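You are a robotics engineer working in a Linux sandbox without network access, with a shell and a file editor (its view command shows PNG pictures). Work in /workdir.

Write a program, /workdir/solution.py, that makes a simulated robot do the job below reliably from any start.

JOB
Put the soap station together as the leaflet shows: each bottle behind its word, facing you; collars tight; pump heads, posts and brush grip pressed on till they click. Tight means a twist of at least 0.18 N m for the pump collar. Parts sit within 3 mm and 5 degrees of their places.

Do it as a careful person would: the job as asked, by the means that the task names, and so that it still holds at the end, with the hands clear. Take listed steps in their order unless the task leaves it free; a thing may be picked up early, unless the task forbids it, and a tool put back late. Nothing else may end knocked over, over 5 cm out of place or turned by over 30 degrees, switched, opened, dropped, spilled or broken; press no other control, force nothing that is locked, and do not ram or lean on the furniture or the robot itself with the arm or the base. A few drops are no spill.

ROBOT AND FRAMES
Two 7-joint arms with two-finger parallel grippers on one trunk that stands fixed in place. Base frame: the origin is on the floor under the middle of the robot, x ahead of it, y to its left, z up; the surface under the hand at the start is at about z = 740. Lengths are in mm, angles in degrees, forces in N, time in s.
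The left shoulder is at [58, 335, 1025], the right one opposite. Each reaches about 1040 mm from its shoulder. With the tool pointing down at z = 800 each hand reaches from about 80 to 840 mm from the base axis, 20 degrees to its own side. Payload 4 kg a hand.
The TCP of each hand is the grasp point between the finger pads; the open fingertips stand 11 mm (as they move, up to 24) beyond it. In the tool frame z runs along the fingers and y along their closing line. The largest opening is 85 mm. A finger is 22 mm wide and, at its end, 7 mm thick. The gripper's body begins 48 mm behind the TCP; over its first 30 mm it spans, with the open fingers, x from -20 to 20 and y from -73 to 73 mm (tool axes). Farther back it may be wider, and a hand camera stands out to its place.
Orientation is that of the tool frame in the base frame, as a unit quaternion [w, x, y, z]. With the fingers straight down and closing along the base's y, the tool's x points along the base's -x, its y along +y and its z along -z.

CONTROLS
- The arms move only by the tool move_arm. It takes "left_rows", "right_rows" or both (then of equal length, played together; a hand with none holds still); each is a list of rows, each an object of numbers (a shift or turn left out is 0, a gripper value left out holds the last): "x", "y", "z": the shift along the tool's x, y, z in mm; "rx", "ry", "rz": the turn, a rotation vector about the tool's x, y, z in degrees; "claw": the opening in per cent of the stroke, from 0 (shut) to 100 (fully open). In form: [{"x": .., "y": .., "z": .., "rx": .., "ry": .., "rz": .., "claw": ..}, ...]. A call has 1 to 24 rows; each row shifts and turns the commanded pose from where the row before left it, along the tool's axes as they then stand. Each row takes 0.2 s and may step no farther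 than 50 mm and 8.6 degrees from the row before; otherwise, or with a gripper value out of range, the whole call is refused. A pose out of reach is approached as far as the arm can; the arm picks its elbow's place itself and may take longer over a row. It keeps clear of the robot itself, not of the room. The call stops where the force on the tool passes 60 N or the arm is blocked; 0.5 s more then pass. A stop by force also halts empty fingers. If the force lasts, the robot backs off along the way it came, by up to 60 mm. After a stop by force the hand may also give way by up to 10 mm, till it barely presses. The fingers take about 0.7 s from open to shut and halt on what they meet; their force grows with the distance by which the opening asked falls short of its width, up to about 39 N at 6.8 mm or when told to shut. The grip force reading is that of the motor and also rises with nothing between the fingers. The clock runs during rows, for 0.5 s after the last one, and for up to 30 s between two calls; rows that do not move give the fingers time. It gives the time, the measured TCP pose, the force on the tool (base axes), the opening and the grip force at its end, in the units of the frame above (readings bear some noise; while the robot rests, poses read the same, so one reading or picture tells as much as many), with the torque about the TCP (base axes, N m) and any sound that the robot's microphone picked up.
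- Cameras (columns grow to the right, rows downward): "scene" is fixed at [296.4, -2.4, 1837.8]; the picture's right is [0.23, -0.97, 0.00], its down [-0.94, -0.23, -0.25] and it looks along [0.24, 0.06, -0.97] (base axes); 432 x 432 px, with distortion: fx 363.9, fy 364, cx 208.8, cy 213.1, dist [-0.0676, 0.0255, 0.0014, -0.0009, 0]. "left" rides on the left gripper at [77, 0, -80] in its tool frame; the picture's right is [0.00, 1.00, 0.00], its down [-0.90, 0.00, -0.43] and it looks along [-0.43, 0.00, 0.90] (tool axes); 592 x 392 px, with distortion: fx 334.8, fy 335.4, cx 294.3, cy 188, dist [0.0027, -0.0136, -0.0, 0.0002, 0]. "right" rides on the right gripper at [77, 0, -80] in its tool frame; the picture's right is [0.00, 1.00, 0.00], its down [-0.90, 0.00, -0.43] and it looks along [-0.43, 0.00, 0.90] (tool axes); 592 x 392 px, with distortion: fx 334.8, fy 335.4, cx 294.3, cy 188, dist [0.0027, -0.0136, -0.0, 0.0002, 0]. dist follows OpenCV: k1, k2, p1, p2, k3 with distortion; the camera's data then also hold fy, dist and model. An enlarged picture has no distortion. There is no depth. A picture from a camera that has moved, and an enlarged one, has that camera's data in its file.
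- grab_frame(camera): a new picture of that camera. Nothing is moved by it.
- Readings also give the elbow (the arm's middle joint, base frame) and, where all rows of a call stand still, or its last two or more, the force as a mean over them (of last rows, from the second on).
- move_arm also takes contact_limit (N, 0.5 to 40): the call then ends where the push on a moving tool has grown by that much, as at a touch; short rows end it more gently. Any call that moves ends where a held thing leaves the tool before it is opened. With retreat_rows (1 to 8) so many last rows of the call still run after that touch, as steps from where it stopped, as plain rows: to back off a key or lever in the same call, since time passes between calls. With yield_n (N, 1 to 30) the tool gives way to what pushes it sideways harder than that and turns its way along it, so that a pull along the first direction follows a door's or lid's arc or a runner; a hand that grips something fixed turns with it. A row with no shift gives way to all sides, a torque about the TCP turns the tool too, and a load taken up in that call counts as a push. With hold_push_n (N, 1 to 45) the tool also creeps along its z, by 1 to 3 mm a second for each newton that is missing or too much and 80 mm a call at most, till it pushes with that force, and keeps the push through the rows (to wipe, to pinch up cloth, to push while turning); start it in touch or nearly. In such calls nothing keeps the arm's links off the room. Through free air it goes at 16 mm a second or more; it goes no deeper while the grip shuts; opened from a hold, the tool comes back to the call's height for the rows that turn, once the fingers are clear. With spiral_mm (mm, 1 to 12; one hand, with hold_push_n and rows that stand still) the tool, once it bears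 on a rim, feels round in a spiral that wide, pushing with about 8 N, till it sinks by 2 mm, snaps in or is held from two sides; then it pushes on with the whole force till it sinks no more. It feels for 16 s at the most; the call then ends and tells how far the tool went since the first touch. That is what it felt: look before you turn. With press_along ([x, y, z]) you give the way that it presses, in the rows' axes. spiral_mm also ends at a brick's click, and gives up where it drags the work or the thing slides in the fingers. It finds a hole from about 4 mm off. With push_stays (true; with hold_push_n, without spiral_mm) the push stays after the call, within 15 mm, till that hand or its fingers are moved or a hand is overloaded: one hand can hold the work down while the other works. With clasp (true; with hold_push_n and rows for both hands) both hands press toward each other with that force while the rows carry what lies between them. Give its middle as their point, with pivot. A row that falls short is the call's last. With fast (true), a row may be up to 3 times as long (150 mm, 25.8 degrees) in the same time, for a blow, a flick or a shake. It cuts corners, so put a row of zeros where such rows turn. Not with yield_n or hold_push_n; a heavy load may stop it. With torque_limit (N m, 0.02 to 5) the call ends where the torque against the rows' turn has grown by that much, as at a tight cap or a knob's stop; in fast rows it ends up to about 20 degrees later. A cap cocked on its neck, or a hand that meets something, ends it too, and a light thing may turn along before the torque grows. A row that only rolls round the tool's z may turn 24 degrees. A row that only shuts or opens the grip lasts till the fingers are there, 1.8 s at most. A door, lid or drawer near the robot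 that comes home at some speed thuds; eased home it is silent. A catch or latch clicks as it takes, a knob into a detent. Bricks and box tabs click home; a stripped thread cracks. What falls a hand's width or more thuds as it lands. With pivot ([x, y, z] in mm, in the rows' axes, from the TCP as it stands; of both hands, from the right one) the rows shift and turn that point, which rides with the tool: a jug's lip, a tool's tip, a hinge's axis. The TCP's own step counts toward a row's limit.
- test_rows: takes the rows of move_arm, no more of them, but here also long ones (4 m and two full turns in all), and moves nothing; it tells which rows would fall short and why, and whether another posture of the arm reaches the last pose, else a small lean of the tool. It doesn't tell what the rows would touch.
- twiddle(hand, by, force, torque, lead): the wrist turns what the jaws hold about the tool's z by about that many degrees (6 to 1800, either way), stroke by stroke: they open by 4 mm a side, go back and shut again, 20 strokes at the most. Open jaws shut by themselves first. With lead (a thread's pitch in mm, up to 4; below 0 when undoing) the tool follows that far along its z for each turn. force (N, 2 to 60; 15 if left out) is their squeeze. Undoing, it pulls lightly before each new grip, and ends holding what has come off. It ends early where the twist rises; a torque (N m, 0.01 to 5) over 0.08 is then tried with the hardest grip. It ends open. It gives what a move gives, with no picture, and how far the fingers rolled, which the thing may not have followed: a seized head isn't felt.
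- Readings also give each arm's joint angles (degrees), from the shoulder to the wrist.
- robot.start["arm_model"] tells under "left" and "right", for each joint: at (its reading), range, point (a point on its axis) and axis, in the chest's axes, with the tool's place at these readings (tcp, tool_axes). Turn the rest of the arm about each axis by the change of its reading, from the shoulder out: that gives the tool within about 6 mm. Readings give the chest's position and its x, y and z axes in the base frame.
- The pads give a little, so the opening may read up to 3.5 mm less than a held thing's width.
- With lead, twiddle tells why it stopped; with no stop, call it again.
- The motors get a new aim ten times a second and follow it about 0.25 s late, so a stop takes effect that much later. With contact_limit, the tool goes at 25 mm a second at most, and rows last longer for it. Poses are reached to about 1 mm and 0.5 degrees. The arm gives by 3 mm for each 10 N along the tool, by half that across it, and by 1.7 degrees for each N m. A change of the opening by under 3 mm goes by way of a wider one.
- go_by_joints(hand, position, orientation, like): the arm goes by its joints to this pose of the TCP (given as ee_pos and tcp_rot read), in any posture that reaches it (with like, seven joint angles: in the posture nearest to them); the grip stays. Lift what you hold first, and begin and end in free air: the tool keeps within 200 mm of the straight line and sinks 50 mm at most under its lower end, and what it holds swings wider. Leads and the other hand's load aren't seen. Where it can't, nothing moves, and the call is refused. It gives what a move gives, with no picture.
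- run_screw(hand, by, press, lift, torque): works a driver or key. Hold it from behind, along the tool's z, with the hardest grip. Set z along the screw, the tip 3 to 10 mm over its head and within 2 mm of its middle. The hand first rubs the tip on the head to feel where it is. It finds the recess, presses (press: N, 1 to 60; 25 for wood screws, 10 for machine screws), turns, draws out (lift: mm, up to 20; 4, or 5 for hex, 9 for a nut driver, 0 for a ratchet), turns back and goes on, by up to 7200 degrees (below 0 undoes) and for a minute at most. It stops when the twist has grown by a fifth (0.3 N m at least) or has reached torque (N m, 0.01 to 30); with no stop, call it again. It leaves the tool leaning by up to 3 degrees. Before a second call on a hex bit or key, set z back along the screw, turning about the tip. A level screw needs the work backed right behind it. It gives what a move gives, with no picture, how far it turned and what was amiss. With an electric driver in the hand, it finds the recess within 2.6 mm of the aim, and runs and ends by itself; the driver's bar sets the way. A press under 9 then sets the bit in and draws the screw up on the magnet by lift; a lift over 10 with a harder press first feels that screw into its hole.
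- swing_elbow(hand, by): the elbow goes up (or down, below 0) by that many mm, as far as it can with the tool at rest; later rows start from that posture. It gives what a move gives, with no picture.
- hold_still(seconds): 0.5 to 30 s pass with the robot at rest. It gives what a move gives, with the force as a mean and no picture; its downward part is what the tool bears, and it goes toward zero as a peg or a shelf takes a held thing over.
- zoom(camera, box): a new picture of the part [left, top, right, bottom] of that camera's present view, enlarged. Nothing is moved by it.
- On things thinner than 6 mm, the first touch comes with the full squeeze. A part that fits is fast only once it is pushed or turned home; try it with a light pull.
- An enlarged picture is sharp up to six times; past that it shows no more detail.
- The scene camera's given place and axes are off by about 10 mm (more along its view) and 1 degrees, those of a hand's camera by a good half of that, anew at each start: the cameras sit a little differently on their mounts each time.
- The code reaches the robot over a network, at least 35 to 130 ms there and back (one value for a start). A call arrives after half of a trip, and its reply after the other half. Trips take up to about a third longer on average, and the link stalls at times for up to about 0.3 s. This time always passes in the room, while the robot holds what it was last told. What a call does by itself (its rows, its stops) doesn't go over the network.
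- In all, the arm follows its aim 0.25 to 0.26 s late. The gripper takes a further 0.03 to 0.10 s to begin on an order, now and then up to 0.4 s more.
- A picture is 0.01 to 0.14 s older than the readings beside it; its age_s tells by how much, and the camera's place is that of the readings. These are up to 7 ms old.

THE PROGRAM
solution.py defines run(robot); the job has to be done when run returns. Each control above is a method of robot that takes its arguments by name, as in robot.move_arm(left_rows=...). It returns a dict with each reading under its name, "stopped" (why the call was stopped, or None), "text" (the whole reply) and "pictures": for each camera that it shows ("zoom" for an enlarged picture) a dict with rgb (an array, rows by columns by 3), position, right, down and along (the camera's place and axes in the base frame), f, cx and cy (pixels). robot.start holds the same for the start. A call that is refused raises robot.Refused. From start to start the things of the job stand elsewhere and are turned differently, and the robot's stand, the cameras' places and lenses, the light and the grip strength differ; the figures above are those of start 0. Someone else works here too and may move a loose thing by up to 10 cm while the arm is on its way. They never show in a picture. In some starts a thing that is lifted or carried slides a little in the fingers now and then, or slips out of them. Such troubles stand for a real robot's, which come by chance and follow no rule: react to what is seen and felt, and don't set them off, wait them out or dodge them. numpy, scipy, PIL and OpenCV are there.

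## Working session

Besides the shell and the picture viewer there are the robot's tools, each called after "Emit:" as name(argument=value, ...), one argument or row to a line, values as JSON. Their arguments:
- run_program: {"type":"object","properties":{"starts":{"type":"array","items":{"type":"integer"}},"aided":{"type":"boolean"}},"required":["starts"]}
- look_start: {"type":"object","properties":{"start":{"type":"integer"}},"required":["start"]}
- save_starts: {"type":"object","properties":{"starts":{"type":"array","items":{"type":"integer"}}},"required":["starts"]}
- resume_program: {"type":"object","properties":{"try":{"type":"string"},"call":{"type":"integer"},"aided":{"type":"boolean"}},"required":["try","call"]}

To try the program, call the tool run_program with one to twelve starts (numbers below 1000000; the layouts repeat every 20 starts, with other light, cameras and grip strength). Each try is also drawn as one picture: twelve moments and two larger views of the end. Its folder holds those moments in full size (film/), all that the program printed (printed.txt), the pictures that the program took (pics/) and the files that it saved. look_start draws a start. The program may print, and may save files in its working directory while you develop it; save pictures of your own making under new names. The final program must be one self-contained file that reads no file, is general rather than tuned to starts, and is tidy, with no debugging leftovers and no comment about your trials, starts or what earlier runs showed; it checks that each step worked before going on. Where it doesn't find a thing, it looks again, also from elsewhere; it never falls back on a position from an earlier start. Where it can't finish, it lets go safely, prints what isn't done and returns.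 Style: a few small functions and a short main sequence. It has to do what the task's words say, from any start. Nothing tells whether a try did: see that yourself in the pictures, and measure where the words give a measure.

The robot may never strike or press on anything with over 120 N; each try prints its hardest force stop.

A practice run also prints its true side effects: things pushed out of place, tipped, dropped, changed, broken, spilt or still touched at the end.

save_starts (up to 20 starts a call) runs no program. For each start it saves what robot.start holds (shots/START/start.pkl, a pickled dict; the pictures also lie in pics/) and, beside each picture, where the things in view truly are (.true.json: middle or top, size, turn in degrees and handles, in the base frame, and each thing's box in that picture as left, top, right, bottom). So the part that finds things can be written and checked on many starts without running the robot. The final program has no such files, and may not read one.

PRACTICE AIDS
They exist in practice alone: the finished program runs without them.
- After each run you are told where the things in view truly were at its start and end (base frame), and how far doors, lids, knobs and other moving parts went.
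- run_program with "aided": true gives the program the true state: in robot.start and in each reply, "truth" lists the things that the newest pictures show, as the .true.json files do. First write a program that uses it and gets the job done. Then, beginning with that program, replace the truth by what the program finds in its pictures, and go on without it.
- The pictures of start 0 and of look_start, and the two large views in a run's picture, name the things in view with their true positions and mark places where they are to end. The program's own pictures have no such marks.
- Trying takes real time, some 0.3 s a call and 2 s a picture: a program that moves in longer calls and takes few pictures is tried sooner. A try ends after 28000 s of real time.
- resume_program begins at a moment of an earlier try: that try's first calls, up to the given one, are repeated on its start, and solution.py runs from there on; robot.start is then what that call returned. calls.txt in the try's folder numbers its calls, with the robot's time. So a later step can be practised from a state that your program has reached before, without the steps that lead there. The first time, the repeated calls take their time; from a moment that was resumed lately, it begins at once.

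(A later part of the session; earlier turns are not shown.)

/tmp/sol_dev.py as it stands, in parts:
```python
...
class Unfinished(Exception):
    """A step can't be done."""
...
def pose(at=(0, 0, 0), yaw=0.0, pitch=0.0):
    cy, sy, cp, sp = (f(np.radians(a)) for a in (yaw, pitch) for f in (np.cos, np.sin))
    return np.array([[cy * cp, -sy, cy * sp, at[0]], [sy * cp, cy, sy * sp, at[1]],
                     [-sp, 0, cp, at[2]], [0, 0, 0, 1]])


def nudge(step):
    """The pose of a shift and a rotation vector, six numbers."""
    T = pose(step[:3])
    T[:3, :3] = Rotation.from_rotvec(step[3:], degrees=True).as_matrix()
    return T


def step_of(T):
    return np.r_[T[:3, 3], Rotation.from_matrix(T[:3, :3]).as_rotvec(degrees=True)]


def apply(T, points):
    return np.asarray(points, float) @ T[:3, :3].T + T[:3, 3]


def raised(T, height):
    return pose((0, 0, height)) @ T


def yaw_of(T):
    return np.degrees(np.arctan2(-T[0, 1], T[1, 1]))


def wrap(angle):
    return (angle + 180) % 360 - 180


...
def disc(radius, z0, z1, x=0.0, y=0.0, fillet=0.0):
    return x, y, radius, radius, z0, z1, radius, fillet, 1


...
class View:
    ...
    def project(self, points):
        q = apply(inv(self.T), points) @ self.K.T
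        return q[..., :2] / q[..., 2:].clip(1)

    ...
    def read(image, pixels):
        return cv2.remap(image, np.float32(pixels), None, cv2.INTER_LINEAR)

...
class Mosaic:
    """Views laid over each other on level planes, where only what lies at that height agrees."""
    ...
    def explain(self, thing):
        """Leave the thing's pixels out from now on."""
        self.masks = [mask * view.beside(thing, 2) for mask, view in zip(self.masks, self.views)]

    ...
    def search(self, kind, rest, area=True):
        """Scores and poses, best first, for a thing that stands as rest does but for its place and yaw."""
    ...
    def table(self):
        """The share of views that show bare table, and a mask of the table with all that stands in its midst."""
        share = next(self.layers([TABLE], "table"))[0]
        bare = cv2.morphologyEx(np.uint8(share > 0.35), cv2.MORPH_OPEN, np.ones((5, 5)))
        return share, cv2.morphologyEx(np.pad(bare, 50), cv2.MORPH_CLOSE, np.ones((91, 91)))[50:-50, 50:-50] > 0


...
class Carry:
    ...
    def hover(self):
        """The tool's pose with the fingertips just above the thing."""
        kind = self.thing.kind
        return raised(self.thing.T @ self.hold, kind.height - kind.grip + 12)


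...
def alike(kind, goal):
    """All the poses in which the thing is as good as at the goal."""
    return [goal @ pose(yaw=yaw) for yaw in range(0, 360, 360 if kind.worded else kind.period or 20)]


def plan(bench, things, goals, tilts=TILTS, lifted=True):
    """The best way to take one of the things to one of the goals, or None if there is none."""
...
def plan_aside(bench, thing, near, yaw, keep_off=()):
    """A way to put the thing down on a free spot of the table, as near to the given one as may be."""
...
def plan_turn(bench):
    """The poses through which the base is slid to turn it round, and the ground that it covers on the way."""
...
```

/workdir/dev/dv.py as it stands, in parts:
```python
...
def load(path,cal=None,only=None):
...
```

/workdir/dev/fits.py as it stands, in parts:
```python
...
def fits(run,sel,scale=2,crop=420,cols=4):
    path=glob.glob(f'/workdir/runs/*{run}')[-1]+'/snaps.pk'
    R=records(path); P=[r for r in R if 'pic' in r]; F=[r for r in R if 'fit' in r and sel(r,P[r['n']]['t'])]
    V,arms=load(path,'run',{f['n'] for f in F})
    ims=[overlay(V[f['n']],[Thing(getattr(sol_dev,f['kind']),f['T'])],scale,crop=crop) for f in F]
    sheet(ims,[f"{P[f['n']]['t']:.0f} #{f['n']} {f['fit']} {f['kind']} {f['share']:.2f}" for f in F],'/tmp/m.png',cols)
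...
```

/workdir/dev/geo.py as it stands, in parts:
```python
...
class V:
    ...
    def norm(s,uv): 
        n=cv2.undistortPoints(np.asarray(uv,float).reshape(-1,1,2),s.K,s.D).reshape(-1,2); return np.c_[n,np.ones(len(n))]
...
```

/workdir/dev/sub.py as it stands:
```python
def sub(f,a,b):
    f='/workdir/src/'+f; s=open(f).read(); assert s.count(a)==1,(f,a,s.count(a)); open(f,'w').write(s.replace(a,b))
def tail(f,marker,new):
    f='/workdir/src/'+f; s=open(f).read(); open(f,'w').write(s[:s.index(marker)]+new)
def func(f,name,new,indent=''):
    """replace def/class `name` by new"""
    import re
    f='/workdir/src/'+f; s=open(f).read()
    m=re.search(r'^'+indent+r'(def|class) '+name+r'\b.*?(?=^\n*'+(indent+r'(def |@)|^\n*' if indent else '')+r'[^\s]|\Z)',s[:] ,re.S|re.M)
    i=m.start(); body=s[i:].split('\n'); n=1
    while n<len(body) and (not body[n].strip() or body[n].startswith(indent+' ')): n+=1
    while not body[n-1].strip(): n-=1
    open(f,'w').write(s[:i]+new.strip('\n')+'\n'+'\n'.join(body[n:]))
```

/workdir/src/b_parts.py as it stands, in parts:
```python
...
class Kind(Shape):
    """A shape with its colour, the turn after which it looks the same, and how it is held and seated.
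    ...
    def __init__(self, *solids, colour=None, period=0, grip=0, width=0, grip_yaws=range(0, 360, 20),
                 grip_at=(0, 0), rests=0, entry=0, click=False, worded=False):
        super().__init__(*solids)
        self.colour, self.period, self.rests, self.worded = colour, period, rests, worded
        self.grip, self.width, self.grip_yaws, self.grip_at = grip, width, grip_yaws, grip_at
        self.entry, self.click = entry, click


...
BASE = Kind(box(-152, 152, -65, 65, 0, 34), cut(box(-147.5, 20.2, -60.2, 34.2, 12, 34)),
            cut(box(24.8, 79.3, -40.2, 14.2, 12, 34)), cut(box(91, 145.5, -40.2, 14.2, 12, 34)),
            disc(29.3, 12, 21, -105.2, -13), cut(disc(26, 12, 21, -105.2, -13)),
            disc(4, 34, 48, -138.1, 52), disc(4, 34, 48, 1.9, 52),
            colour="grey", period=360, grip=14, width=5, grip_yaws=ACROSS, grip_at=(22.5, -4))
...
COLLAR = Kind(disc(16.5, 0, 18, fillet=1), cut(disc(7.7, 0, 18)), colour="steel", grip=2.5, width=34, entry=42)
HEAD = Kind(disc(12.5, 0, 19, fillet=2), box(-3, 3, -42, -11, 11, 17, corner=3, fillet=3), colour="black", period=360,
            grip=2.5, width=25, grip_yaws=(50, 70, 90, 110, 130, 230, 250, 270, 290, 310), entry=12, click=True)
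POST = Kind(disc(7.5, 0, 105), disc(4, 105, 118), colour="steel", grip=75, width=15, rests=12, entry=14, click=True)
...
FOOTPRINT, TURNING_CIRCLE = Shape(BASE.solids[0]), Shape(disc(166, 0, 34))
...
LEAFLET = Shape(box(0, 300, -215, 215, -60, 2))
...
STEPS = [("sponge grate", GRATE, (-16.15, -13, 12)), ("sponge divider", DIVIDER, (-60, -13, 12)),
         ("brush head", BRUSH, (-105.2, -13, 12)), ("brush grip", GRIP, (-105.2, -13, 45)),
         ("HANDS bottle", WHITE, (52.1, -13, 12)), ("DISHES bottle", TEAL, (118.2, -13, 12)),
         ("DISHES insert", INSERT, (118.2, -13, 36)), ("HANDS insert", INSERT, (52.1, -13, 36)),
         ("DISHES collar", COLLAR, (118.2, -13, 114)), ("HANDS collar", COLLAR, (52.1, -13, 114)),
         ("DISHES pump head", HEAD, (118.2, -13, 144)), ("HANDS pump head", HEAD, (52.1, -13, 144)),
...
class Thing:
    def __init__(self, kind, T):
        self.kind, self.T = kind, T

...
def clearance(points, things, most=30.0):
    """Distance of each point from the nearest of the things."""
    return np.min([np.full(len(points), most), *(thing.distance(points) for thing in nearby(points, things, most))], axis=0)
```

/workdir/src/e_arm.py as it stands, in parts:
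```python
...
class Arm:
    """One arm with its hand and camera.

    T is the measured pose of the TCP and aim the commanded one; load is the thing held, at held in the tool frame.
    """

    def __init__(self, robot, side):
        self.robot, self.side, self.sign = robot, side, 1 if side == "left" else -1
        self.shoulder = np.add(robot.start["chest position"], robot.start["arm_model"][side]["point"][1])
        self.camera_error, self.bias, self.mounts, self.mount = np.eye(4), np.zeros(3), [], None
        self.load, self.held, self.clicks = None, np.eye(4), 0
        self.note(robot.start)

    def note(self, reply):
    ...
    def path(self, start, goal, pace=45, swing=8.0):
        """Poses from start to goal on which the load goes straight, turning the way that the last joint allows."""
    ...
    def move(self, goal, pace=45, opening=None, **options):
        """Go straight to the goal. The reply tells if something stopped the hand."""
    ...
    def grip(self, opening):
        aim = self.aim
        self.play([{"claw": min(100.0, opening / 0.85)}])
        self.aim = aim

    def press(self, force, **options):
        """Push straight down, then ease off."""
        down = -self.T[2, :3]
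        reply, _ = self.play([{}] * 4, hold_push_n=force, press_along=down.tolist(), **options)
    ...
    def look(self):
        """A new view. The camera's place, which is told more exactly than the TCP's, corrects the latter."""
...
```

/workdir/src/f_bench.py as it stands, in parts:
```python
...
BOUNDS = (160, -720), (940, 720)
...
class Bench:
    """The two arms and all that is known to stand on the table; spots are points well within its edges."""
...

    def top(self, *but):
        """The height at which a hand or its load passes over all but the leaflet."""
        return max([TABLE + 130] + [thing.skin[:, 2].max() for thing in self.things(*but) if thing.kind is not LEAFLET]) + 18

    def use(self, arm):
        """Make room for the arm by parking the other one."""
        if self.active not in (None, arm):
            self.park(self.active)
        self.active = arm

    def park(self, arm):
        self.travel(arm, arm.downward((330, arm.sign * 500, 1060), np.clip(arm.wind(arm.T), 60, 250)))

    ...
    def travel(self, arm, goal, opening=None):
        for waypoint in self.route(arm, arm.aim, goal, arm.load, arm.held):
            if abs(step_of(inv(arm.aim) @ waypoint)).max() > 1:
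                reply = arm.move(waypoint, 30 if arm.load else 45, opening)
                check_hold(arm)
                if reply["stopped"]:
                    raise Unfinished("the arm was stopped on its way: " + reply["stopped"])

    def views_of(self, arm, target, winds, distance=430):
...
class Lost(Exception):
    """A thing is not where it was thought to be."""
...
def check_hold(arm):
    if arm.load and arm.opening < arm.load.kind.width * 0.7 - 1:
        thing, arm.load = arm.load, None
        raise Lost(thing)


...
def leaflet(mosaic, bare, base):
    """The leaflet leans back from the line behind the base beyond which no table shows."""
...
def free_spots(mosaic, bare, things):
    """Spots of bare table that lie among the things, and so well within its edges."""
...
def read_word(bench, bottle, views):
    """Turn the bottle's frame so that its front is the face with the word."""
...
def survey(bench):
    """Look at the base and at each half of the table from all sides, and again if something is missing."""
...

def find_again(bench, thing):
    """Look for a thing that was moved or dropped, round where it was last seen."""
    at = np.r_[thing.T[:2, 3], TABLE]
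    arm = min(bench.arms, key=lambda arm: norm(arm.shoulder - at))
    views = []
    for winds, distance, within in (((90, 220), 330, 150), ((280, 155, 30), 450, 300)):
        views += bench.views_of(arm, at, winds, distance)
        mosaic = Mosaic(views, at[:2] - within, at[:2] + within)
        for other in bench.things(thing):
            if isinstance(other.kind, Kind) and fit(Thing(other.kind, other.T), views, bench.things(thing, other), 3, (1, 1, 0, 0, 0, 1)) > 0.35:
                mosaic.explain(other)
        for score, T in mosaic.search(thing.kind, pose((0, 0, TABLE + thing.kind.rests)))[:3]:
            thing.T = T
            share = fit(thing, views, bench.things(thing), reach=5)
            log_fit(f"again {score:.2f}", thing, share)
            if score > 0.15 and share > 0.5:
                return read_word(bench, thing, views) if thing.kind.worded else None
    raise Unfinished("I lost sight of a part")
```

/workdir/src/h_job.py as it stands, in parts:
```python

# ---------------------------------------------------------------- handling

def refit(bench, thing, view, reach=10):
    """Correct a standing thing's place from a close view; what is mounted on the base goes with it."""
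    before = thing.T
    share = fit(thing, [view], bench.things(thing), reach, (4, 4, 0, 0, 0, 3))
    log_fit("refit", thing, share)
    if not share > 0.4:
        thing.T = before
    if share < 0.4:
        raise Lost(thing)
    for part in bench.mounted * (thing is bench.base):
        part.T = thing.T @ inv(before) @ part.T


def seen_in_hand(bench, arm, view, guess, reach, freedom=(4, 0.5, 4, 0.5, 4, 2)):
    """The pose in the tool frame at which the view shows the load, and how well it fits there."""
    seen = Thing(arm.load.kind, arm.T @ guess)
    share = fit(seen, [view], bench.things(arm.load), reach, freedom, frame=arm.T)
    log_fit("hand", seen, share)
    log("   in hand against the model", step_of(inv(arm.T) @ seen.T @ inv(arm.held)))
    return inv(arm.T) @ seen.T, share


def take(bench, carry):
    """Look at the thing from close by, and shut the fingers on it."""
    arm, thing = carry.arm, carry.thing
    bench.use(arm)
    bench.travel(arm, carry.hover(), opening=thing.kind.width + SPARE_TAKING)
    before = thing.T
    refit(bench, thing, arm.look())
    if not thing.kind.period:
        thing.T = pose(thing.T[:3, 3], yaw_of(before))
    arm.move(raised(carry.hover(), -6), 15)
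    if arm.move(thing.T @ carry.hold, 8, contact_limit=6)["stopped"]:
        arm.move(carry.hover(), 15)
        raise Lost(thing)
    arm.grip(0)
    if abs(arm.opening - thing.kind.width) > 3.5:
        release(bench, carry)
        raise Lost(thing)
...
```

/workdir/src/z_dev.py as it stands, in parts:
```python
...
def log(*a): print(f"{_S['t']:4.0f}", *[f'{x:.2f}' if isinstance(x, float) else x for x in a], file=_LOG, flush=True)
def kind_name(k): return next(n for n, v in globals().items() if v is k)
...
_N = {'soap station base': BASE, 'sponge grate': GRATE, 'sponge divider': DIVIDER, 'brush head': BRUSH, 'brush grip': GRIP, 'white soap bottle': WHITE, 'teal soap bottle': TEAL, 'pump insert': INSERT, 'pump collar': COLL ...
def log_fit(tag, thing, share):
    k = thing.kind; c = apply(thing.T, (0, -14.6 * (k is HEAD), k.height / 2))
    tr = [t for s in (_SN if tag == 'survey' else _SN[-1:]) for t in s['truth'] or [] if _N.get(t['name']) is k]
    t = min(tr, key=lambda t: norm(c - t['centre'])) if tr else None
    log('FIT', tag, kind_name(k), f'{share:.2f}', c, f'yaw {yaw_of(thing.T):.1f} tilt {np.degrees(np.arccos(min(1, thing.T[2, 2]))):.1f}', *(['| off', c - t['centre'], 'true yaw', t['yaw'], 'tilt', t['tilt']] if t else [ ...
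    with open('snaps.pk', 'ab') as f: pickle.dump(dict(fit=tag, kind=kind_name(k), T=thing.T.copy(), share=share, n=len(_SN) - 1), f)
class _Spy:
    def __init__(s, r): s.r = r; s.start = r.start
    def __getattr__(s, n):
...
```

Emit:
resume_program(
  try="013_start40",
  call=268,
  aided=true,
)

```text
start 40: the program ran to its end; ended at 616 s after 36 calls; force stops 0; side effects: sc pump0 is still touched; picture: runs/014_start40/film.png
truly, at the start (base frame, mm): soap station base middle [623.0, 30.0, 764.0], turned -90.0 degrees; white soap bottle middle [574.0, 335.0, 795.0], turned 15.0 degrees; pump insert middle [680.0, 325.0, 810.0], turned 97.0 degrees; teal soap bottle middle [463.0, 220.0, 795.0], turned -170.0 degrees; pump insert middle [687.0, 265.0, 810.0], turned 97.0 degrees; sponge divider middle [601.0, -188.0, 783.0], turned -94.0 degrees; sponge grate middle [510.0, -423.0, 754.0], turned -113.0 degrees; brush head middle [408.0, 51.0, 762.0], turned 24.0 degrees; cloth rail middle [413.0, -363.0, 746.0], turned 82.0 degrees; pump collar middle [639.0, 431.0, 749.0], turned -13.0 degrees; pump head middle [429.0, -166.0, 749.0], turned 79.0 degrees; rail post middle [597.0, -248.0, 811.0], turned 86.0 degrees; pump collar middle [573.0, 223.0, 749.0], turned 167.0 degrees; pump head middle [426.0, 346.0, 749.0], turned -5.0 degrees; rail post middle [593.0, -301.0, 811.0], turned 86.0 degrees; brush grip middle [736.0, 63.0, 756.0], turned 121.0 degrees
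truly, at the end (base frame, mm): soap station base middle [623.0, 30.0, 764.0], turned -90.0 degrees; white soap bottle middle [610.0, -22.0, 807.0], turned -88.0 degrees; pump insert middle [620.0, -87.0, 839.0], turned 62.0 degrees; teal soap bottle middle [616.0, -88.0, 810.0], turned -90.0 degrees; pump insert middle [610.0, -22.0, 836.0], turned 73.0 degrees; sponge divider middle [610.0, 91.0, 783.0], turned -90.0 degrees; sponge grate middle [612.0, 46.0, 766.0], turned -90.0 degrees; brush head middle [610.0, 133.0, 774.0], turned 35.0 degrees; cloth rail middle [413.0, -363.0, 746.0], turned 82.0 degrees; pump collar middle [622.0, -88.0, 860.0], turned -56.0 degrees; pump head middle [429.0, -166.0, 749.0], turned 79.0 degrees; rail post middle [597.0, -248.0, 811.0], turned 86.0 degrees; pump collar middle [610.0, -22.0, 858.0], turned 162.0 degrees; pump head middle [426.0, 346.0, 749.0], turned -5.0 degrees; rail post middle [593.0, -301.0, 811.0], turned 86.0 degrees; brush grip middle [610.0, 133.0, 803.0], turned 59.0 degrees
6, 922.5] [0.4, 0.5, 0.6] [0.0, -0.02, 0.01] 0.0 []
d13 [594.1, -84.6, 922.5] [-0.1, -0.4, -0.2] [0.02, -0.01, -0.01] 0.0 []
d14 [594.2, -84.6, 921.4] [-0.6, -0.4, -0.2] [0.0, -0.02, -0.03] 0.0 []
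d15 [594.0, -84.9, 920.4] [0.5, 0.7, -0.3] [0.01, -0.01, 0.01] 0.0 []
d16 [593.8, -84.6, 919.2] [0.5, -0.2, 0.4] [0.05, 0.0, -0.01] 0.0 []
d17 [593.9, -84.8, 918.1] [-0.7, 0.2, -0.3] [0.01, 0.0, -0.02] 0.0 []
d18 [594.0, -84.7, 917.1] [-0.1, 0.0, 0.4] [0.01, 0.01, 0.01] 0.0 []
d19 [593.2, -84.3, 916.2] [-0.3, -0.4, 0.5] [-0.02, -0.07, 0.02] 0.0 []
d20 [593.8, -84.8, 915.3] [0.3, -0.2, -0.1] [0.01, 0.02, -0.01] 0.0 []
d21 [593.8, -84.7, 914.3] [-0.3, -0.2, -1.1] [0.01, -0.04, 0.01] 0.0 []
d22 [594.0, -84.7, 913.2] [-0.5, 0.0, -0.4] [0.05, -0.02, -0.04] 0.0 []
d23 [593.7, -84.7, 912.2] [0.9, 0.6, 0.3] [-0.03, -0.01, 0.0] 0.0 []
d24 [593.8, -84.6, 911.3] [0.5, 0.1, 0.0] [-0.03, 0.01, -0.01] 0.0 []
d25 [593.0, -84.0, 910.3] [0.0, 0.4, 0.0] [-0.03, -0.01, -0.01] 0.0 []
d26 [592.7, -85.3, 909.3] [0.2, 0.2, 0.4] [-0.03, 0.01, -0.02] 0.0 []
d27 [593.2, -85.2, 907.1] [0.3, 0.1, 1.0] [-0.02, -0.01, 0.0] 0.0 []
d28 [593.3, -85.2, 907.2] [-0.2, -1.0, -0.5] [-0.01, 0.04, 0.03] 0.0 []
d29 [593.4, -85.1, 905.8] [-0.4, -0.5, -0.2] [-0.03, 0.02, 0.0] 0.0 []
d30 [593.5, -85.0, 905.0] [-0.3, -0.5, -0.1] [0.03, -0.03, 0.0] 0.0 []
ease [593.5, -85.0, 905.1] [0.3, 1.1, -0.4] [-0.01, -0.01, 0.0] 0.0 []
turn [593.4, -84.9, 905.3] [0.3, 0.6, 0.2] [0.01, 0.02, 0.01] 0.0 []
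[('teal soap bottle', [610.0, -88.0, 807.0], -89.0, 0), ('pump head', [429.0, -166.0, 749.0], 79.0, 0), ('pump head', [426.0, 346.0, 749.0], -5.0, 0)]
turn [593.6, -85.2, 905.5] [0.0, 1.0, 0.9] [-0.02, -0.01, 0.02] 0.0 []
[('teal soap bottle', [610.0, -88.0, 807.0], -89.0, 1), ('pump head', [429.0, -166.0, 749.0], 79.0, 0), ('pump head', [426.0, 346.0, 749.0], -5.0, 0)]
turn [593.6, -85.1, 904.7] [0.0, -0.4, 0.2] [-0.01, 0.0, 0.01] 0.0 []
[('teal soap bottle', [610.0, -89.0, 807.0], -89.0, 1), ('pump head', [429.0, -166.0, 749.0], 79.0, 0), ('pump head', [426.0, 346.0, 749.0], -5.0, 0)]
turn [593.6, -85.0, 904.9] [-0.8, 0.2, 0.1] [0.0, 0.0, 0.01] 0.0 []
[('teal soap bottle', [610.0, -89.0, 808.0], -89.0, 1), ('pump head', [429.0, -166.0, 749.0], 79.0, 0), ('pump head', [426.0, 346.0, 749.0], -5.0, 0)]
open [593.0, -85.1, 904.6] [-2.1, 0.4, -0.9] [-0.01, 0.1, 0.0] 42.2 []
[('teal soap bottle', [616.0, -88.0, 810.0], -90.0, 7), ('pump head', [429.0, -166.0, 749.0], 79.0, 0), ('pump head', [426.0, 346.0, 749.0], -5.0, 0)]
```

```bash
cd /workdir
python - <<'E'
import sys; sys.path.insert(0,'dev')
from sub import *
sub('b_parts.py','''HEAD = Kind(disc(12.5, 0, 19, fillet=2), box(-3, 3, -42, -11, 11, 17, corner=3, fillet=3), colour="black", period=360,
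            grip=2.5, width=25, grip_yaws=(50, 70, 90, 110, 130, 230, 250, 270, 290, 310), entry=12, click=True)''',
'''HEAD = Kind(disc(12.5, 0, 19, fillet=2), box(-3, 3, -40, -11, 11, 17, corner=3, fillet=3), colour="black", period=360,
            grip=2.5, width=25, grip_yaws=(70, 80, 90, 100, 110, 250, 260, 270, 280, 290), entry=12, click=True)''')
sub('e_arm.py','''    T is the measured pose of the TCP and aim the commanded one; load is the thing held, at held in the tool frame.
''','''    T is the measured pose of the TCP and aim the commanded one. load is the thing in the fingers,
    held its pose in the tool frame and origin the pose in which it was taken.
''')
sub('e_arm.py','self.load, self.held, self.clicks = None, np.eye(4), 0','self.load, self.held, self.origin, self.clicks = None, np.eye(4), None, 0')
func('e_arm.py','press','',indent='    ')
s=open('src/e_arm.py').read().replace('        self.aim = aim\n\n\n\n','        self.aim = aim\n\n').replace('        self.aim = aim\n\n\n','        self.aim = aim\n\n'); open('src/e_arm.py','w').write(s)
func('f_bench.py','find_again','''
def find_again(bench, thing):
    """Look for a thing that was moved or dropped, round where it was last seen."""
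    last, at = thing.T, np.r_[thing.T[:2, 3], TABLE]
    arm = min(bench.arms, key=lambda arm: norm(arm.shoulder - at))
    riders = bench.mounted if thing is bench.base else []
    others, views = bench.things(thing, *riders), []
    for winds, distance, within in (((90, 220), 330, 150), ((280, 155, 30), 450, 300)):
        views += bench.views_of(arm, at, winds, distance)
        mosaic = Mosaic(views, at[:2] - within, at[:2] + within)
        for other in others:
            if other.kind is LEAFLET or other not in bench.fixed and fit(
                    Thing(other.kind, other.T), views, bench.things(thing, other), 3, (1, 1, 0, 0, 0, 1)) > 0.35:
                mosaic.explain(other)
        found = [way for rest in {0, thing.kind.rests} for way in mosaic.search(thing.kind, pose((0, 0, TABLE + rest)))[:3]]
        for score, T in [(1, last), *sorted(found, key=lambda way: -way[0])]:
            seen = Thing(thing.kind, T)
            share = fit(seen, views, others, reach=6)
            log_fit(f"again {score:.2f}", seen, share)
            if score > 0.15 and share > 0.5:
                bench.shift(thing, seen.T)
                return read_word(bench, thing, views) if thing.kind.worded else None
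    raise Unfinished("I lost sight of a part")
''')
sub('f_bench.py','''    def top(self, *but):''','''    def shift(self, thing, T):
        """Note a thing's new pose; what is mounted on the base goes with it."""
        for part in self.mounted * (thing is self.base):
            part.T = T @ inv(thing.T) @ part.T
        thing.T = T

    def top(self, *but):''')
open('src/h_job.py','w').write('''

# ---------------------------------------------------------------- handling

def refit(bench, thing, view):
    """Correct a standing thing's place from a close view."""
    seen = Thing(thing.kind, thing.T)
    share = fit(seen, [view], bench.things(thing), 10, (4, 4, 0, 0, 0, 3))
    log_fit("refit", seen, share)
    if share < 0.4:
        raise Lost(thing)
    if share >= 0.4:
        bench.shift(thing, seen.T if thing.kind.period else pose(seen.T[:3, 3], yaw_of(thing.T)))


def take(bench, carry):
    """Look at the thing from close by, and shut the fingers on it."""
    arm, thing = carry.arm, carry.thing
    bench.use(arm)
    bench.travel(arm, carry.hover(), opening=thing.kind.width + SPARE_TAKING)
    refit(bench, thing, arm.look())
    arm.move(raised(carry.hover(), -6), 15)
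    if arm.move(thing.T @ carry.hold, 8, contact_limit=6)["stopped"]:
        arm.move(carry.hover(), 15)
        raise Lost(thing)
    arm.grip(0)
    if abs(arm.opening - thing.kind.width) > 3.5:
        release(arm, thing.kind)
        raise Lost(thing)
    miss = step_of(inv(arm.T) @ thing.T @ carry.hold)[:3] * (1, 0, 1)
    arm.load, arm.held, arm.origin = thing, pose(miss) @ inv(carry.hold), thing.T
    thing.T = arm.T @ arm.held


def release(arm, kind):
    arm.load = None
    arm.grip(kind.width + SPARE_LEAVING)
    arm.move(raised(arm.aim, kind.height - kind.grip + 12), 20)


def seen_in_hand(bench, arm, view, guess, reach, freedom=(4, 0.5, 4, 0.5, 4, 2)):
    """How well the view shows the load near the guessed pose, and the pose in the tool frame that fits."""
    seen = Thing(arm.load.kind, arm.T @ guess)
    share = fit(seen, [view], bench.things(arm.load), reach, freedom, frame=arm.T)
    log_fit("hand", seen, share)
    return share, inv(arm.T) @ seen.T


def bring(bench, carry):
    """Take the thing to just above its goal, allow for any slide in the fingers, and return the view from there."""
    arm, kind = carry.arm, carry.thing.kind
    take(bench, carry)
    _, first = seen_in_hand(bench, arm, arm.look(), arm.held, 6)
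    bench.travel(arm, raised(carry.goal, kind.entry + 14) @ inv(arm.held))
    view = arm.look()
    unmoved, _ = seen_in_hand(bench, arm, view, first, 3, [0.3] * 6)
    share, now = seen_in_hand(bench, arm, view, first, 12)
    before, after = (view.project(apply(arm.T @ held, kind.skin)) for held in (first, now))
    log("   slide", step_of(now @ inv(first)), float(unmoved), float(share), float(norm(after - before, axis=1).max()))
    if share > unmoved + 0.15 and norm(after - before, axis=1).max() > 6:
        log("SLID")
        arm.held = now @ inv(first) @ arm.held
    return view


def feel_in(arm, goal, click=False):
    """Let the load down into its place; tell if it got home, or clicked if it has to.

    Where it bears on a rim, it is lifted a little and tried at the likeliest spot not yet ruled out.
    """
    spots = np.add.outer(np.arange(-20, 21), 1j * np.arange(-20, 21)).ravel() / 4
    odds, aim, lowest, clicks = np.ones(len(spots)), goal, np.inf, arm.clicks
    arm.move(raised(goal, arm.load.kind.entry + 6) @ inv(arm.held), 15)
    for attempt in range(24):
        force, pace = (4, 5) if attempt == 0 else (CLICK_FORCE if click else 7, 2)
        arm.move(raised(aim, -3 - 0.5 * force) @ inv(arm.held), pace, contact_limit=force)
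        check_hold(arm)
        x, y, high = arm.load.T[:3, 3] - goal[:3, 3]
        log("   touch", attempt, np.array([x, y, high]))
        if arm.clicks > clicks if click else high < 2.5:
            return True
        if high < -6:
            break
        if high < lowest - 1.5:
            odds *= np.exp(-abs(spots - complex(x, y)) ** 2 / 4.5)
        else:
            odds *= 1 - 0.9 * np.exp(-abs(spots - complex(x, y)) ** 2 / 1.2)
            aim = pose((spots[odds.argmax()].real, spots[odds.argmax()].imag, 0)) @ goal
            arm.move(raised(aim, high + 2) @ inv(arm.held), 15)
        lowest = min(lowest, high)
    return False


CLICK_FORCE = 14


def put_down(bench, arm, goal):
    """Set the load down where it waits for its turn."""
    thing = arm.load
    bench.travel(arm, raised(goal, thing.kind.entry + 14) @ inv(arm.held))
    feel_in(arm, goal)
    release(arm, thing.kind)
    thing.T = goal


def put_aside(bench, carry):
    bring(bench, carry)
    put_down(bench, carry.arm, carry.goal)
    refit(bench, carry.thing, carry.arm.look())


def seat_pose(bench, seat):
    """The pose of a seat, and the thing that bears it: the base, or the part at the foot of the same stack."""
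    goal = bench.base.T @ pose(seat)
    for part in bench.mounted:
        if norm(part.T[:2, 3] - goal[:2, 3]) < 8:
            goal[:2, 3] = part.T[:2, 3]
            return goal, part
    return goal, bench.base


def sits(bench, arm, thing, goal):
    """Tell if the thing shows at the goal, from where the hand is or else from two more sides."""
    views = [arm.look()]
    for winds in ((), (80, 230)):
        views += bench.views_of(arm, goal[:3, 3], winds, 280)
        seen = Thing(thing.kind, goal)
        share = fit(seen, views, bench.things(thing), 8, (2, 2, 2, 2, 2, 3))
        off = step_of(inv(goal) @ seen.T)
        log_fit("seated", seen, share)
        log("   off its seat", off)
        if share > 0.4 and norm(off[:3]) < 4 and norm(off[3:]) < 5:
            thing.T = goal
            return True
    return False


def put_on(bench, carry, seat):
    """Bring the part to its seat, press it home and see that it stays there."""
    arm, thing = carry.arm, carry.thing
    goal, bearer = seat_pose(bench, seat)
    turn = inv(goal) @ carry.goal
    view = bring(bench, carry)
    try:
        refit(bench, bearer, view)
    except Lost:
        raise Lost(bench.base) from None
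    goal = seat_pose(bench, seat)[0] @ turn
    home = feel_in(arm, goal, thing.kind.click)
    release(arm, thing.kind)
    if not sits(bench, arm, thing, goal) or thing.kind.click and not home:
        raise Lost(thing)


# ---------------------------------------------------------------- the steps

def persist(bench, step, *details):
    """Repeat a step till it tells that it is done, and look for whatever goes missing meanwhile."""
    for _ in range(10):
        try:
            if step(bench, *details):
                return
        except Lost as lost:
            log("LOST", kind_name(lost.thing.kind))
            put_back(bench)
            find_again(bench, lost.thing)
    raise Unfinished("it didn't work in several tries")


def put_back(bench):
    for arm in bench.arms:
        if arm.load:
            put_down(bench, arm, arm.origin)


def clear(bench, ground):
    """Put a part aside that stands on this ground; tell if none is left."""
    for thing in bench.loose:
        if not thing.kind.rests and clearance(thing.skin, ground).min() < 8:
            put_aside(bench, plan_aside(bench, thing, thing.T[:2, 3], yaw_of(thing.T), ground))
            return False
    return True


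def slide_base(bench, goal):
    """Move the base, barely off the table, by the wall in its middle; tell if it is there."""
    miss = step_of(inv(goal) @ bench.base.T)
    if abs(miss).max() < 4:
        return True
    carry = plan(bench, [bench.base], [goal], lifted=False)
    if not carry:
        raise Unfinished("I can't reach the base to move it")
    take(bench, carry)
    for T in (bench.base.T, goal):
        stopped = carry.arm.move(raised(T, 6) @ inv(carry.arm.held), 20)["stopped"]
        check_hold(carry.arm)
        if stopped:
            break
    carry.arm.move(raised(carry.arm.aim, -6), 8)
    release(carry.arm, BASE)
    bench.base.T = pose((*bench.base.T[:2, 3], TABLE), yaw_of(bench.base.T))
    refit(bench, bench.base, carry.arm.look())
    return False


def face_base(bench):
    """Have the words on the base face the robot."""
    if abs(wrap(yaw_of(bench.base.T) + 90)) > 12:
        poses, ground = plan_turn(bench)
        persist(bench, clear, ground)
        for goal in poses:
            persist(bench, slide_base, goal)


def mount(bench, kind, seat):
    """Put a part of this kind on its seat. If no hand can do so in one go, it is put down nearer first."""
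    parts = [thing for thing in bench.loose if thing.kind is kind]
    goal = seat_pose(bench, seat)[0]
    carry = plan(bench, parts, alike(kind, goal))
    if not carry:
        put_aside(bench, plan_aside(bench, parts[0], (430, goal[1, 3] / 2), yaw_of(goal)))
        return False
    put_on(bench, carry, seat)
    bench.loose.remove(carry.thing)
    bench.mounted.append(carry.thing)
    return True


def tighten(bench, collar):
    """Screw the collar down with an upright hand; tell if the twist rose to that of a tight collar."""
    carry = plan(bench, [collar], [collar.T], tilts=(0,), lifted=False)
    if not carry:
        raise Unfinished("I can't reach the collar to turn it")
    take(bench, carry)
    arm = carry.arm
    arm.move(raised(arm.aim, -4), 2, contact_limit=3)
    arm.load = None
    reply = arm.note(arm.robot.twiddle(hand=arm.side, by=1080, lead=3, torque=0.25))
    collar.T = raised(collar.T, -5)
    release(arm, COLLAR)
    return "torque asked for" in reply["text"]


def assemble(bench, todo):
    """Take the leaflet's steps in their order, striking each off the list when it is done."""
    survey(bench)
    face_base(bench)
    while todo:
        name, kind, seat = todo[0]
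        log("STEP", name)
        persist(bench, mount, kind, seat)
        if kind is COLLAR:
            persist(bench, tighten, bench.mounted[-1])
        todo.pop(0)


def run(robot):
    bench, todo = Bench(robot), list(STEPS)
    try:
        assemble(bench, todo)
    except (Unfinished, robot.Refused) as trouble:
        print(f"Not done: {', '.join(name for name, _, _ in todo)} ({trouble}).")
    try:
        put_back(bench)
        for arm in bench.arms:
            bench.park(arm)
    except (Unfinished, Lost, robot.Refused):
        print("The hands could not be brought clear.")
''')
sub('z_dev.py','''    def __init__(s, r): s.r = r; s.start = r.start''','''    def __init__(s, r): s.r = r; s.start = r.start; s.Refused = r.Refused''')
E
cat > dev/xlib.py <<'E'


def dev_bench(robot, run):
    """bench from truth + calibration of an earlier run"""
    bench = Bench(robot)
    for arm in bench.arms:
        l = [l for l in open(f'/workdir/runs/{run}/log.txt') if 'calibrate ' + arm.side in l][-1]
        arm.camera_error = nudge(np.array(l.split('[')[2].split(']')[0].split(), float))
    truth = {}
    for arm in bench.arms:
        arm.grip(arm.opening + 10 if arm.opening > 1 else 0)
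        arm.move(raised(arm.aim, max(0, 1060 - arm.T[2, 3])))
    for arm in bench.arms: bench.park(arm)
    views = []
    for arm in bench.arms:
        for at in ((560, arm.sign * 300, TABLE), (560, 0, TABLE)):
            for wind in (40, 220):
                views += bench.views_of(arm, at, [wind])
                for t in _S['truth']:
                    if t['name'] in _N: truth[t['name'], tuple(np.round(np.array(t['centre']) / 10))] = t
        arm.mount = nudge(step_of(np.mean(arm.mounts, axis=0)))
    things = []
    for t in truth.values():
        k = _N[t['name']]; T = pose((*t['centre'][:2], t['centre'][2] - (24 if k is BASE else k.height / 2)), t['yaw'] if k.period else 0)
        if k is HEAD: T = T @ pose((0, 14.6, 0))
        if not any(o.kind is k and norm(o.T[:3, 3] - T[:3, 3]) < 6 for o in things): things.append(Thing(k, T))
    bench.base = next(t for t in things if t.kind is BASE); things.remove(bench.base)
    on = lambda t: FOOTPRINT.distance(apply(inv(bench.base.T), [[*t.T[:2, 3], TABLE + 9]]))[0] < 0
    bench.mounted = sorted([t for t in things if on(t)], key=lambda t: t.T[2, 3]); bench.loose = [t for t in things if not on(t)]
    mosaic = Mosaic(views, *BOUNDS); bare, area = mosaic.table()
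    bench.fixed = [leaflet(mosaic, bare, bench.base)]; bench.spots = free_spots(mosaic, bare, things)
    log('dev bench', [kind_name(t.kind) for t in bench.mounted], [kind_name(t.kind) for t in bench.loose])
    return bench
def tr(robot, side, *names):
    robot.grab_frame(camera=side); log('TRUTH', [(t['name'], t['centre'], t['yaw'], t['tilt']) for t in _S['truth'] if t['name'] in names and t['centre'][2] > 790])
E
cat > dev/x1.py <<'E'
def _run(robot):
    bench = dev_bench(robot, '013_start40')
    seat = STEPS[10][2]; goal, bearer = seat_pose(bench, seat)
    carry = plan(bench, [t for t in bench.loose if t.kind is HEAD], alike(HEAD, goal)); arm = carry.arm; s = arm.side
    refit(bench, bearer, bring(bench, carry)); goal = seat_pose(bench, seat)[0]
    arm.move(raised(goal, 15) @ inv(arm.held), 15)
    down = -arm.T[2, :3]
    def go(rows, tag):
        r = arm.note(robot.move_arm(**{s + '_rows': rows})); log('EXP', tag, arm.load.T[:3, 3] - goal[:3, 3], np.array(r[s + '_force']), np.array(r[s + '_ft_torque']) * 100, arm.clicks); return r
    for i in range(26):
        r = go([dict(zip('xyz', down.tolist())), {}, {}, {}], i)
        if r[s + '_force'][2] > 28 or arm.clicks and r[s + '_force'][2] > 8: break
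    go([dict(zip('xyz', (-0.4 * r[s + '_force'][2] * down).tolist())), {}, {}], 'ease')
    tr(robot, s, 'pump head', 'teal soap bottle')
    for a in (4, 4, -8):
        go([dict(zip(('rx', 'ry', 'rz'), (down * a).tolist())), {}, {}], 'turn'); tr(robot, s, 'pump head', 'teal soap bottle')
    release(arm, HEAD); sits(bench, arm, carry.thing, goal); bench.loose.remove(carry.thing); bench.mounted.append(carry.thing)
    collar = max((t for t in bench.mounted if t.kind is COLLAR), key=lambda t: t.T[1, 3])
    carry = plan(bench, [collar], [collar.T], tilts=(0,), lifted=False); take(bench, carry); arm = carry.arm; s = arm.side; goal = collar.T
    for i in range(14):
        r = go([{'rz': 2}, {}, {}], 'tight')
        if i % 3 == 2: tr(robot, s, 'pump collar', 'white soap bottle')
        if abs(r[s + '_ft_torque'][2]) > 0.4: break
    go([{'rz': -2}, {}, {}], 'ease')
    arm.load = None
    for tq in (0.3, 0.4, 0.5, 0.7):
        r = arm.note(robot.twiddle(hand=s, by=180, lead=3, torque=tq)); tr(robot, s, 'pump collar', 'white soap bottle')
        if 'crack' in r['text']: break
    release(arm, COLLAR)
E
./build.sh; cat dev/xlib.py dev/x1.py >> solution.py; python -m pyflakes solution.py
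```

```text
1262 solution.py
python3.13: No module named pyflakes
```

Emit:
resume_program(
  try="013_start40",
  call=268,
  aided=true,
)

```text
start 40: the program ran to its end; ended at 783 s after 107 calls; force stops 0; side effects: none; picture: runs/015_start40/film.png
truly, at the start (base frame, mm): soap station base middle [623.0, 30.0, 764.0], turned -90.0 degrees; white soap bottle middle [574.0, 335.0, 795.0], turned 15.0 degrees; pump insert middle [680.0, 325.0, 810.0], turned 97.0 degrees; teal soap bottle middle [463.0, 220.0, 795.0], turned -170.0 degrees; pump insert middle [687.0, 265.0, 810.0], turned 97.0 degrees; sponge divider middle [601.0, -188.0, 783.0], turned -94.0 degrees; sponge grate middle [510.0, -423.0, 754.0], turned -113.0 degrees; brush head middle [408.0, 51.0, 762.0], turned 24.0 degrees; cloth rail middle [413.0, -363.0, 746.0], turned 82.0 degrees; pump collar middle [639.0, 431.0, 749.0], turned -13.0 degrees; pump head middle [429.0, -166.0, 749.0], turned 79.0 degrees; rail post middle [597.0, -248.0, 811.0], turned 86.0 degrees; pump collar middle [573.0, 223.0, 749.0], turned 167.0 degrees; pump head middle [426.0, 346.0, 749.0], turned -5.0 degrees; rail post middle [593.0, -301.0, 811.0], turned 86.0 degrees; brush grip middle [736.0, 63.0, 756.0], turned 121.0 degrees
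truly, at the end (base frame, mm): soap station base middle [623.0, 30.0, 764.0], turned -90.0 degrees; white soap bottle middle [610.0, -22.0, 807.0], turned -92.0 degrees; pump insert middle [611.0, -88.0, 836.0], turned 62.0 degrees; teal soap bottle middle [611.0, -88.0, 807.0], turned -90.0 degrees; pump insert middle [610.0, -22.0, 836.0], turned 69.0 degrees; sponge divider middle [610.0, 91.0, 783.0], turned -90.0 degrees; sponge grate middle [612.0, 46.0, 766.0], turned -90.0 degrees; brush head middle [610.0, 133.0, 774.0], turned 35.0 degrees; cloth rail middle [413.0, -363.0, 746.0], turned 82.0 degrees; pump collar middle [611.0, -88.0, 858.0], turned -56.0 degrees; pump head middle [597.0, -87.0, 896.0], turned -93.0 degrees; rail post middle [597.0, -248.0, 811.0], turned 86.0 degrees; pump collar middle [610.0, -22.0, 858.0], turned 156.0 degrees; pump head middle [426.0, 346.0, 749.0], turned -5.0 degrees; rail post middle [593.0, -301.0, 811.0], turned 86.0 degrees; brush grip middle [610.0, 133.0, 803.0], turned 59.0 degrees
```

```bash
cd /workdir && ls runs | tail -3 && K='EXP|TRUTH|heard|rolled|seat|dev bench|FIT|PLAN' W=220 python dev/lg.py 015_start40 | grep -v '^[0-9]* [lr] \[.*w [0-9.]*$' | cut -c1-220
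```

```text
013_start58
014_start40
015_start40
636 dev bench ['WHITE', 'TEAL', 'DIVIDER', 'GRATE', 'BRUSH', 'INSERT', 'INSERT', 'GRIP', 'COLLAR', 'COLLAR'] ['RAIL', 'HEAD', 'POST', 'HEAD', 'POST']
636 PLAN HEAD right 0.58 tilt -0.00 winds 56.84 224.18 cramp 0.02 0.11
644 FIT refit HEAD 0.78 [428.5 -165.8 749. ] yaw 78.9 tilt 0.0 | off [-0.5 0.2 0. ] true yaw 79.00 tilt 0
648 FIT hand HEAD 0.82 [428.3 -165.5 750.3] yaw 78.5 tilt 0.6 | off [-0.7 0.5 0.3] true yaw 79.00 tilt 0
657 FIT hand HEAD 0.84 [596. -87.9 920.1] yaw -90.2 tilt 0.5 | off [-1. 1.1 1.1] true yaw -90.00 tilt 0
657 FIT hand HEAD 0.90 [595.8 -87.6 919.3] yaw -90.7 tilt 2.6 | off [-1.2 1.4 0.3] true yaw -90.00 tilt 0
657 FIT refit TEAL 0.77 [608.9 -86.9 807. ] yaw -90.6 tilt 0.0 | off [-1.1 1.1 0. ] true yaw -89.00 tilt 0
660 EXP 0 [-0.3 -0.6 13.3] [-0.3 0.1 0.2] [1. 0. 0.] 0
662 EXP 1 [-0.1 0.1 13.2] [-0.4 0.2 -0.7] [0. 4. 1.] 0
663 EXP 2 [0.2 0.3 12. ] [0.1 0. 0.5] [0. -3. 1.] 0
664 EXP 3 [0.1 0.1 10.9] [0.1 0. 0.2] [2. 3. -1.] 0
666 EXP 4 [1.2 -0.1 10. ] [0.6 -0.9 0.6] [-1. 0. -1.] 0
667 EXP 5 [0.2 0.4 9. ] [0.1 0.2 0.5] [2. -1. 0.] 0
668 EXP 6 [-0.1 0.3 8.2] [-0.4 0.7 -0.6] [0. 0. 2.] 0
670 EXP 7 [0.2 0.1 6.9] [-0.1 -0.7 2. ] [-2. -3. -2.] 0
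671 EXP 8 [0.1 -0.2 6.6] [1.4 0.8 2.5] [2. -4. 0.] 0
673 EXP 9 [0.3 0.1 6.4] [0.3 0.1 3.9] [1. 1. 0.] 0
674 EXP 10 [0.3 0.1 6.3] [-0.9 0.6 4.9] [1. 1. 1.] 0
676 EXP 11 [0.4 0.1 5.9] [-0.6 -0.4 5.4] [-1. 1. 0.] 0
677 EXP 12 [0.3 0.2 5.5] [-1.2 0.7 6.4] [-4. 1. -1.] 0
678 EXP 13 [0.5 0. 4.6] [0.2 0.6 8.3] [-6. 2. -2.] 0
680 EXP 14 [0.6 0. 4.4] [-1.1 0.1 7.7] [-3. 2. 2.] 0
681 EXP 15 [0.7 0.1 4. ] [-1.5 -0.2 7.5] [0. 3. 0.] 0
683 EXP 16 [1. 0.1 3.8] [-0.7 -0.3 10.4] [1. 6. -1.] 0
684 EXP 17 [1. 0.4 1.7] [-0.1 -1.7 6.8] [-4. 2. -4.] 0
686 r [609.2 -86.2 910.7] F [-1.6 -0.7 7.8] w 24.50 ['heard: snap']
686 EXP 18 [1.2 0.4 0.4] [-1.6 -0.7 7.8] [0. 4. 1.] 1
687 EXP 19 [1.2 0.5 -0.1] [-0.3 -1.2 8.8] [-4. -1. -5.] 1
688 EXP ease [0.7 0.3 0. ] [1.1 0.2 2.6] [1. 0. 2.] 1
688 TRUTH [('teal soap bottle', [610.0, -88.0, 807.0], -89.0, 0), ('pump head', [595.0, -87.0, 894.0], -90.0, 0)]
690 EXP turn [0.9 0. -0.1] [-0.8 -0.5 3. ] [4. -2. 4.] 1
690 TRUTH [('teal soap bottle', [610.0, -88.0, 807.0], -92.0, 0), ('pump head', [596.0, -87.0, 894.0], -94.0, 0)]
691 EXP turn [0.7 0.2 -0.1] [0.6 0.6 1.9] [1. 0. 0.] 1
691 TRUTH [('teal soap bottle', [610.0, -88.0, 807.0], -92.0, 0), ('pump head', [596.0, -86.0, 894.0], -98.0, 0)]
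692 EXP turn [0.7 0.4 -0.1] [0.4 -0.4 2.1] [-1. 2. 2.] 1
692 TRUTH [('teal soap bottle', [610.0, -88.0, 807.0], -91.0, 0), ('pump head', [595.0, -87.0, 894.0], -90.0, 0)]
694 FIT seated HEAD 0.79 [593.7 -85.7 893. ] yaw -90.3 tilt 1.0 | off [-1.3 1.3 -1. ] true yaw -90.00 tilt 0
694 off its seat [-1.1 -0.4 -0.2 1. 0.2 -0.3]
694 PLAN COLLAR right 0.92 tilt -0.00 winds 149.64 149.64 cramp 0.26 0.34
700 FIT refit COLLAR 0.65 [609.5 -22. 858. ] yaw -0.0 tilt 0.0 | off [-0.5 -0. 0. ] true yaw 162.00 tilt 0
706 EXP tight [0.1 -0.2 -0. ] [0.2 -0.7 -0.1] [0. -2. -1.] 1
707 EXP tight [-0.3 0.2 0. ] [-0.8 -0.2 -0.8] [2. 3. 10.] 1
708 EXP tight [-0. 0.1 0.1] [-2.3 0.3 0. ] [1. 7. 31.] 1
708 TRUTH [('white soap bottle', [610.0, -22.0, 807.0], -92.0, 0), ('pump collar', [610.0, -88.0, 858.0], -57.0, 0), ('pump collar', [611.0, -22.0, 858.0], 158.0, 0)]
710 EXP tight [0.1 0.2 0.1] [-0.7 -0.1 -0.2] [-3. 2. 24.] 1
711 EXP tight [0. 0.3 0. ] [-1.3 0.9 1.8] [0. -2. 21.] 1
712 EXP tight [-0.3 0.2 0. ] [-1.2 0.6 0.4] [0. 2. 20.] 1
712 TRUTH [('white soap bottle', [610.0, -22.0, 807.0], -92.0, 0), ('pump collar', [610.0, -88.0, 858.0], -57.0, 0), ('pump collar', [610.0, -22.0, 858.0], 158.0, 0)]
714 EXP tight [-0.1 0.3 0. ] [-0.2 -0.1 0.2] [1. -3. 20.] 1
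715 EXP tight [-0.2 0.5 0. ] [-0.1 -0.6 0.2] [1. -1. 16.] 1
716 EXP tight [0.5 0.5 0.1] [-0.5 1.7 0.3] [6. 9. 8.] 1
716 TRUTH [('white soap bottle', [610.0, -22.0, 807.0], -92.0, 1), ('pump collar', [610.0, -88.0, 858.0], -57.0, 0), ('pump collar', [611.0, -22.0, 858.0], 158.0, 1)]
717 EXP tight [0.5 0.4 0.1] [-1.7 0.4 0.4] [4. 8. 7.] 1
718 EXP tight [0.3 0.6 0.2] [-1.1 0.8 -0.9] [-4. 2. 31.] 1
720 EXP tight [0.4 0.8 0.2] [-0.3 -0.6 0.3] [-2. 1. 46.] 1
720 TRUTH [('white soap bottle', [610.0, -22.0, 807.0], -92.0, 0), ('pump collar', [610.0, -88.0, 858.0], -57.0, 0), ('pump collar', [611.0, -22.0, 858.0], 157.0, 0)]
721 EXP ease [0.8 0.3 0.2] [-0.6 -0.2 -0.1] [0. 1. 1.] 1
733 r [609.8 -21.5 873.9] F [0.3 0.1 -0.6] w 49.40 ['fingers rolled: 2.0', 'strokes: 2', 'stopped: the twist at the wrist rose to the torque asked for']
733 TRUTH [('white soap bottle', [610.0, -22.0, 807.0], -90.0, 0), ('pump collar', [610.0, -88.0, 858.0], -57.0, 0), ('pump collar', [610.0, -22.0, 858.0], 159.0, 0)]
746 r [610.1 -21.8 874.2] F [-0.3 -0.1 0.6] w 49.90 ['fingers rolled: 27.0', 'strokes: 2', 'stopped: the twist at the wrist rose to the torque asked for']
746 TRUTH [('white soap bottle', [610.0, -22.0, 807.0], -89.0, 0), ('pump collar', [609.0, -88.0, 858.0], -56.0, 0), ('pump collar', [610.0, -22.0, 858.0], 160.0, 0)]
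759 r [609.8 -22. 874.6] F [0. 0.1 -0.2] w 51.10 ['fingers rolled: 11.0', 'strokes: 2', 'stopped: the twist at the wrist rose to the torque asked for']
759 TRUTH [('white soap bottle', [610.0, -22.0, 807.0], -89.0, 0), ('pump collar', [610.0, -91.0, 859.0], -56.0, 2), ('pump collar', [610.0, -22.0, 858.0], 159.0, 0)]
780 r [609.6 -21.5 875.4] F [0.1 -0.2 1.5] w 50.10 ['fingers rolled: 180.0', 'strokes: 3']
780 TRUTH [('white soap bottle', [610.0, -22.0, 807.0], -92.0, 0), ('pump collar', [611.0, -91.0, 858.0], -56.0, 1), ('pump collar', [610.0, -22.0, 858.0], 156.0, 0)]
```

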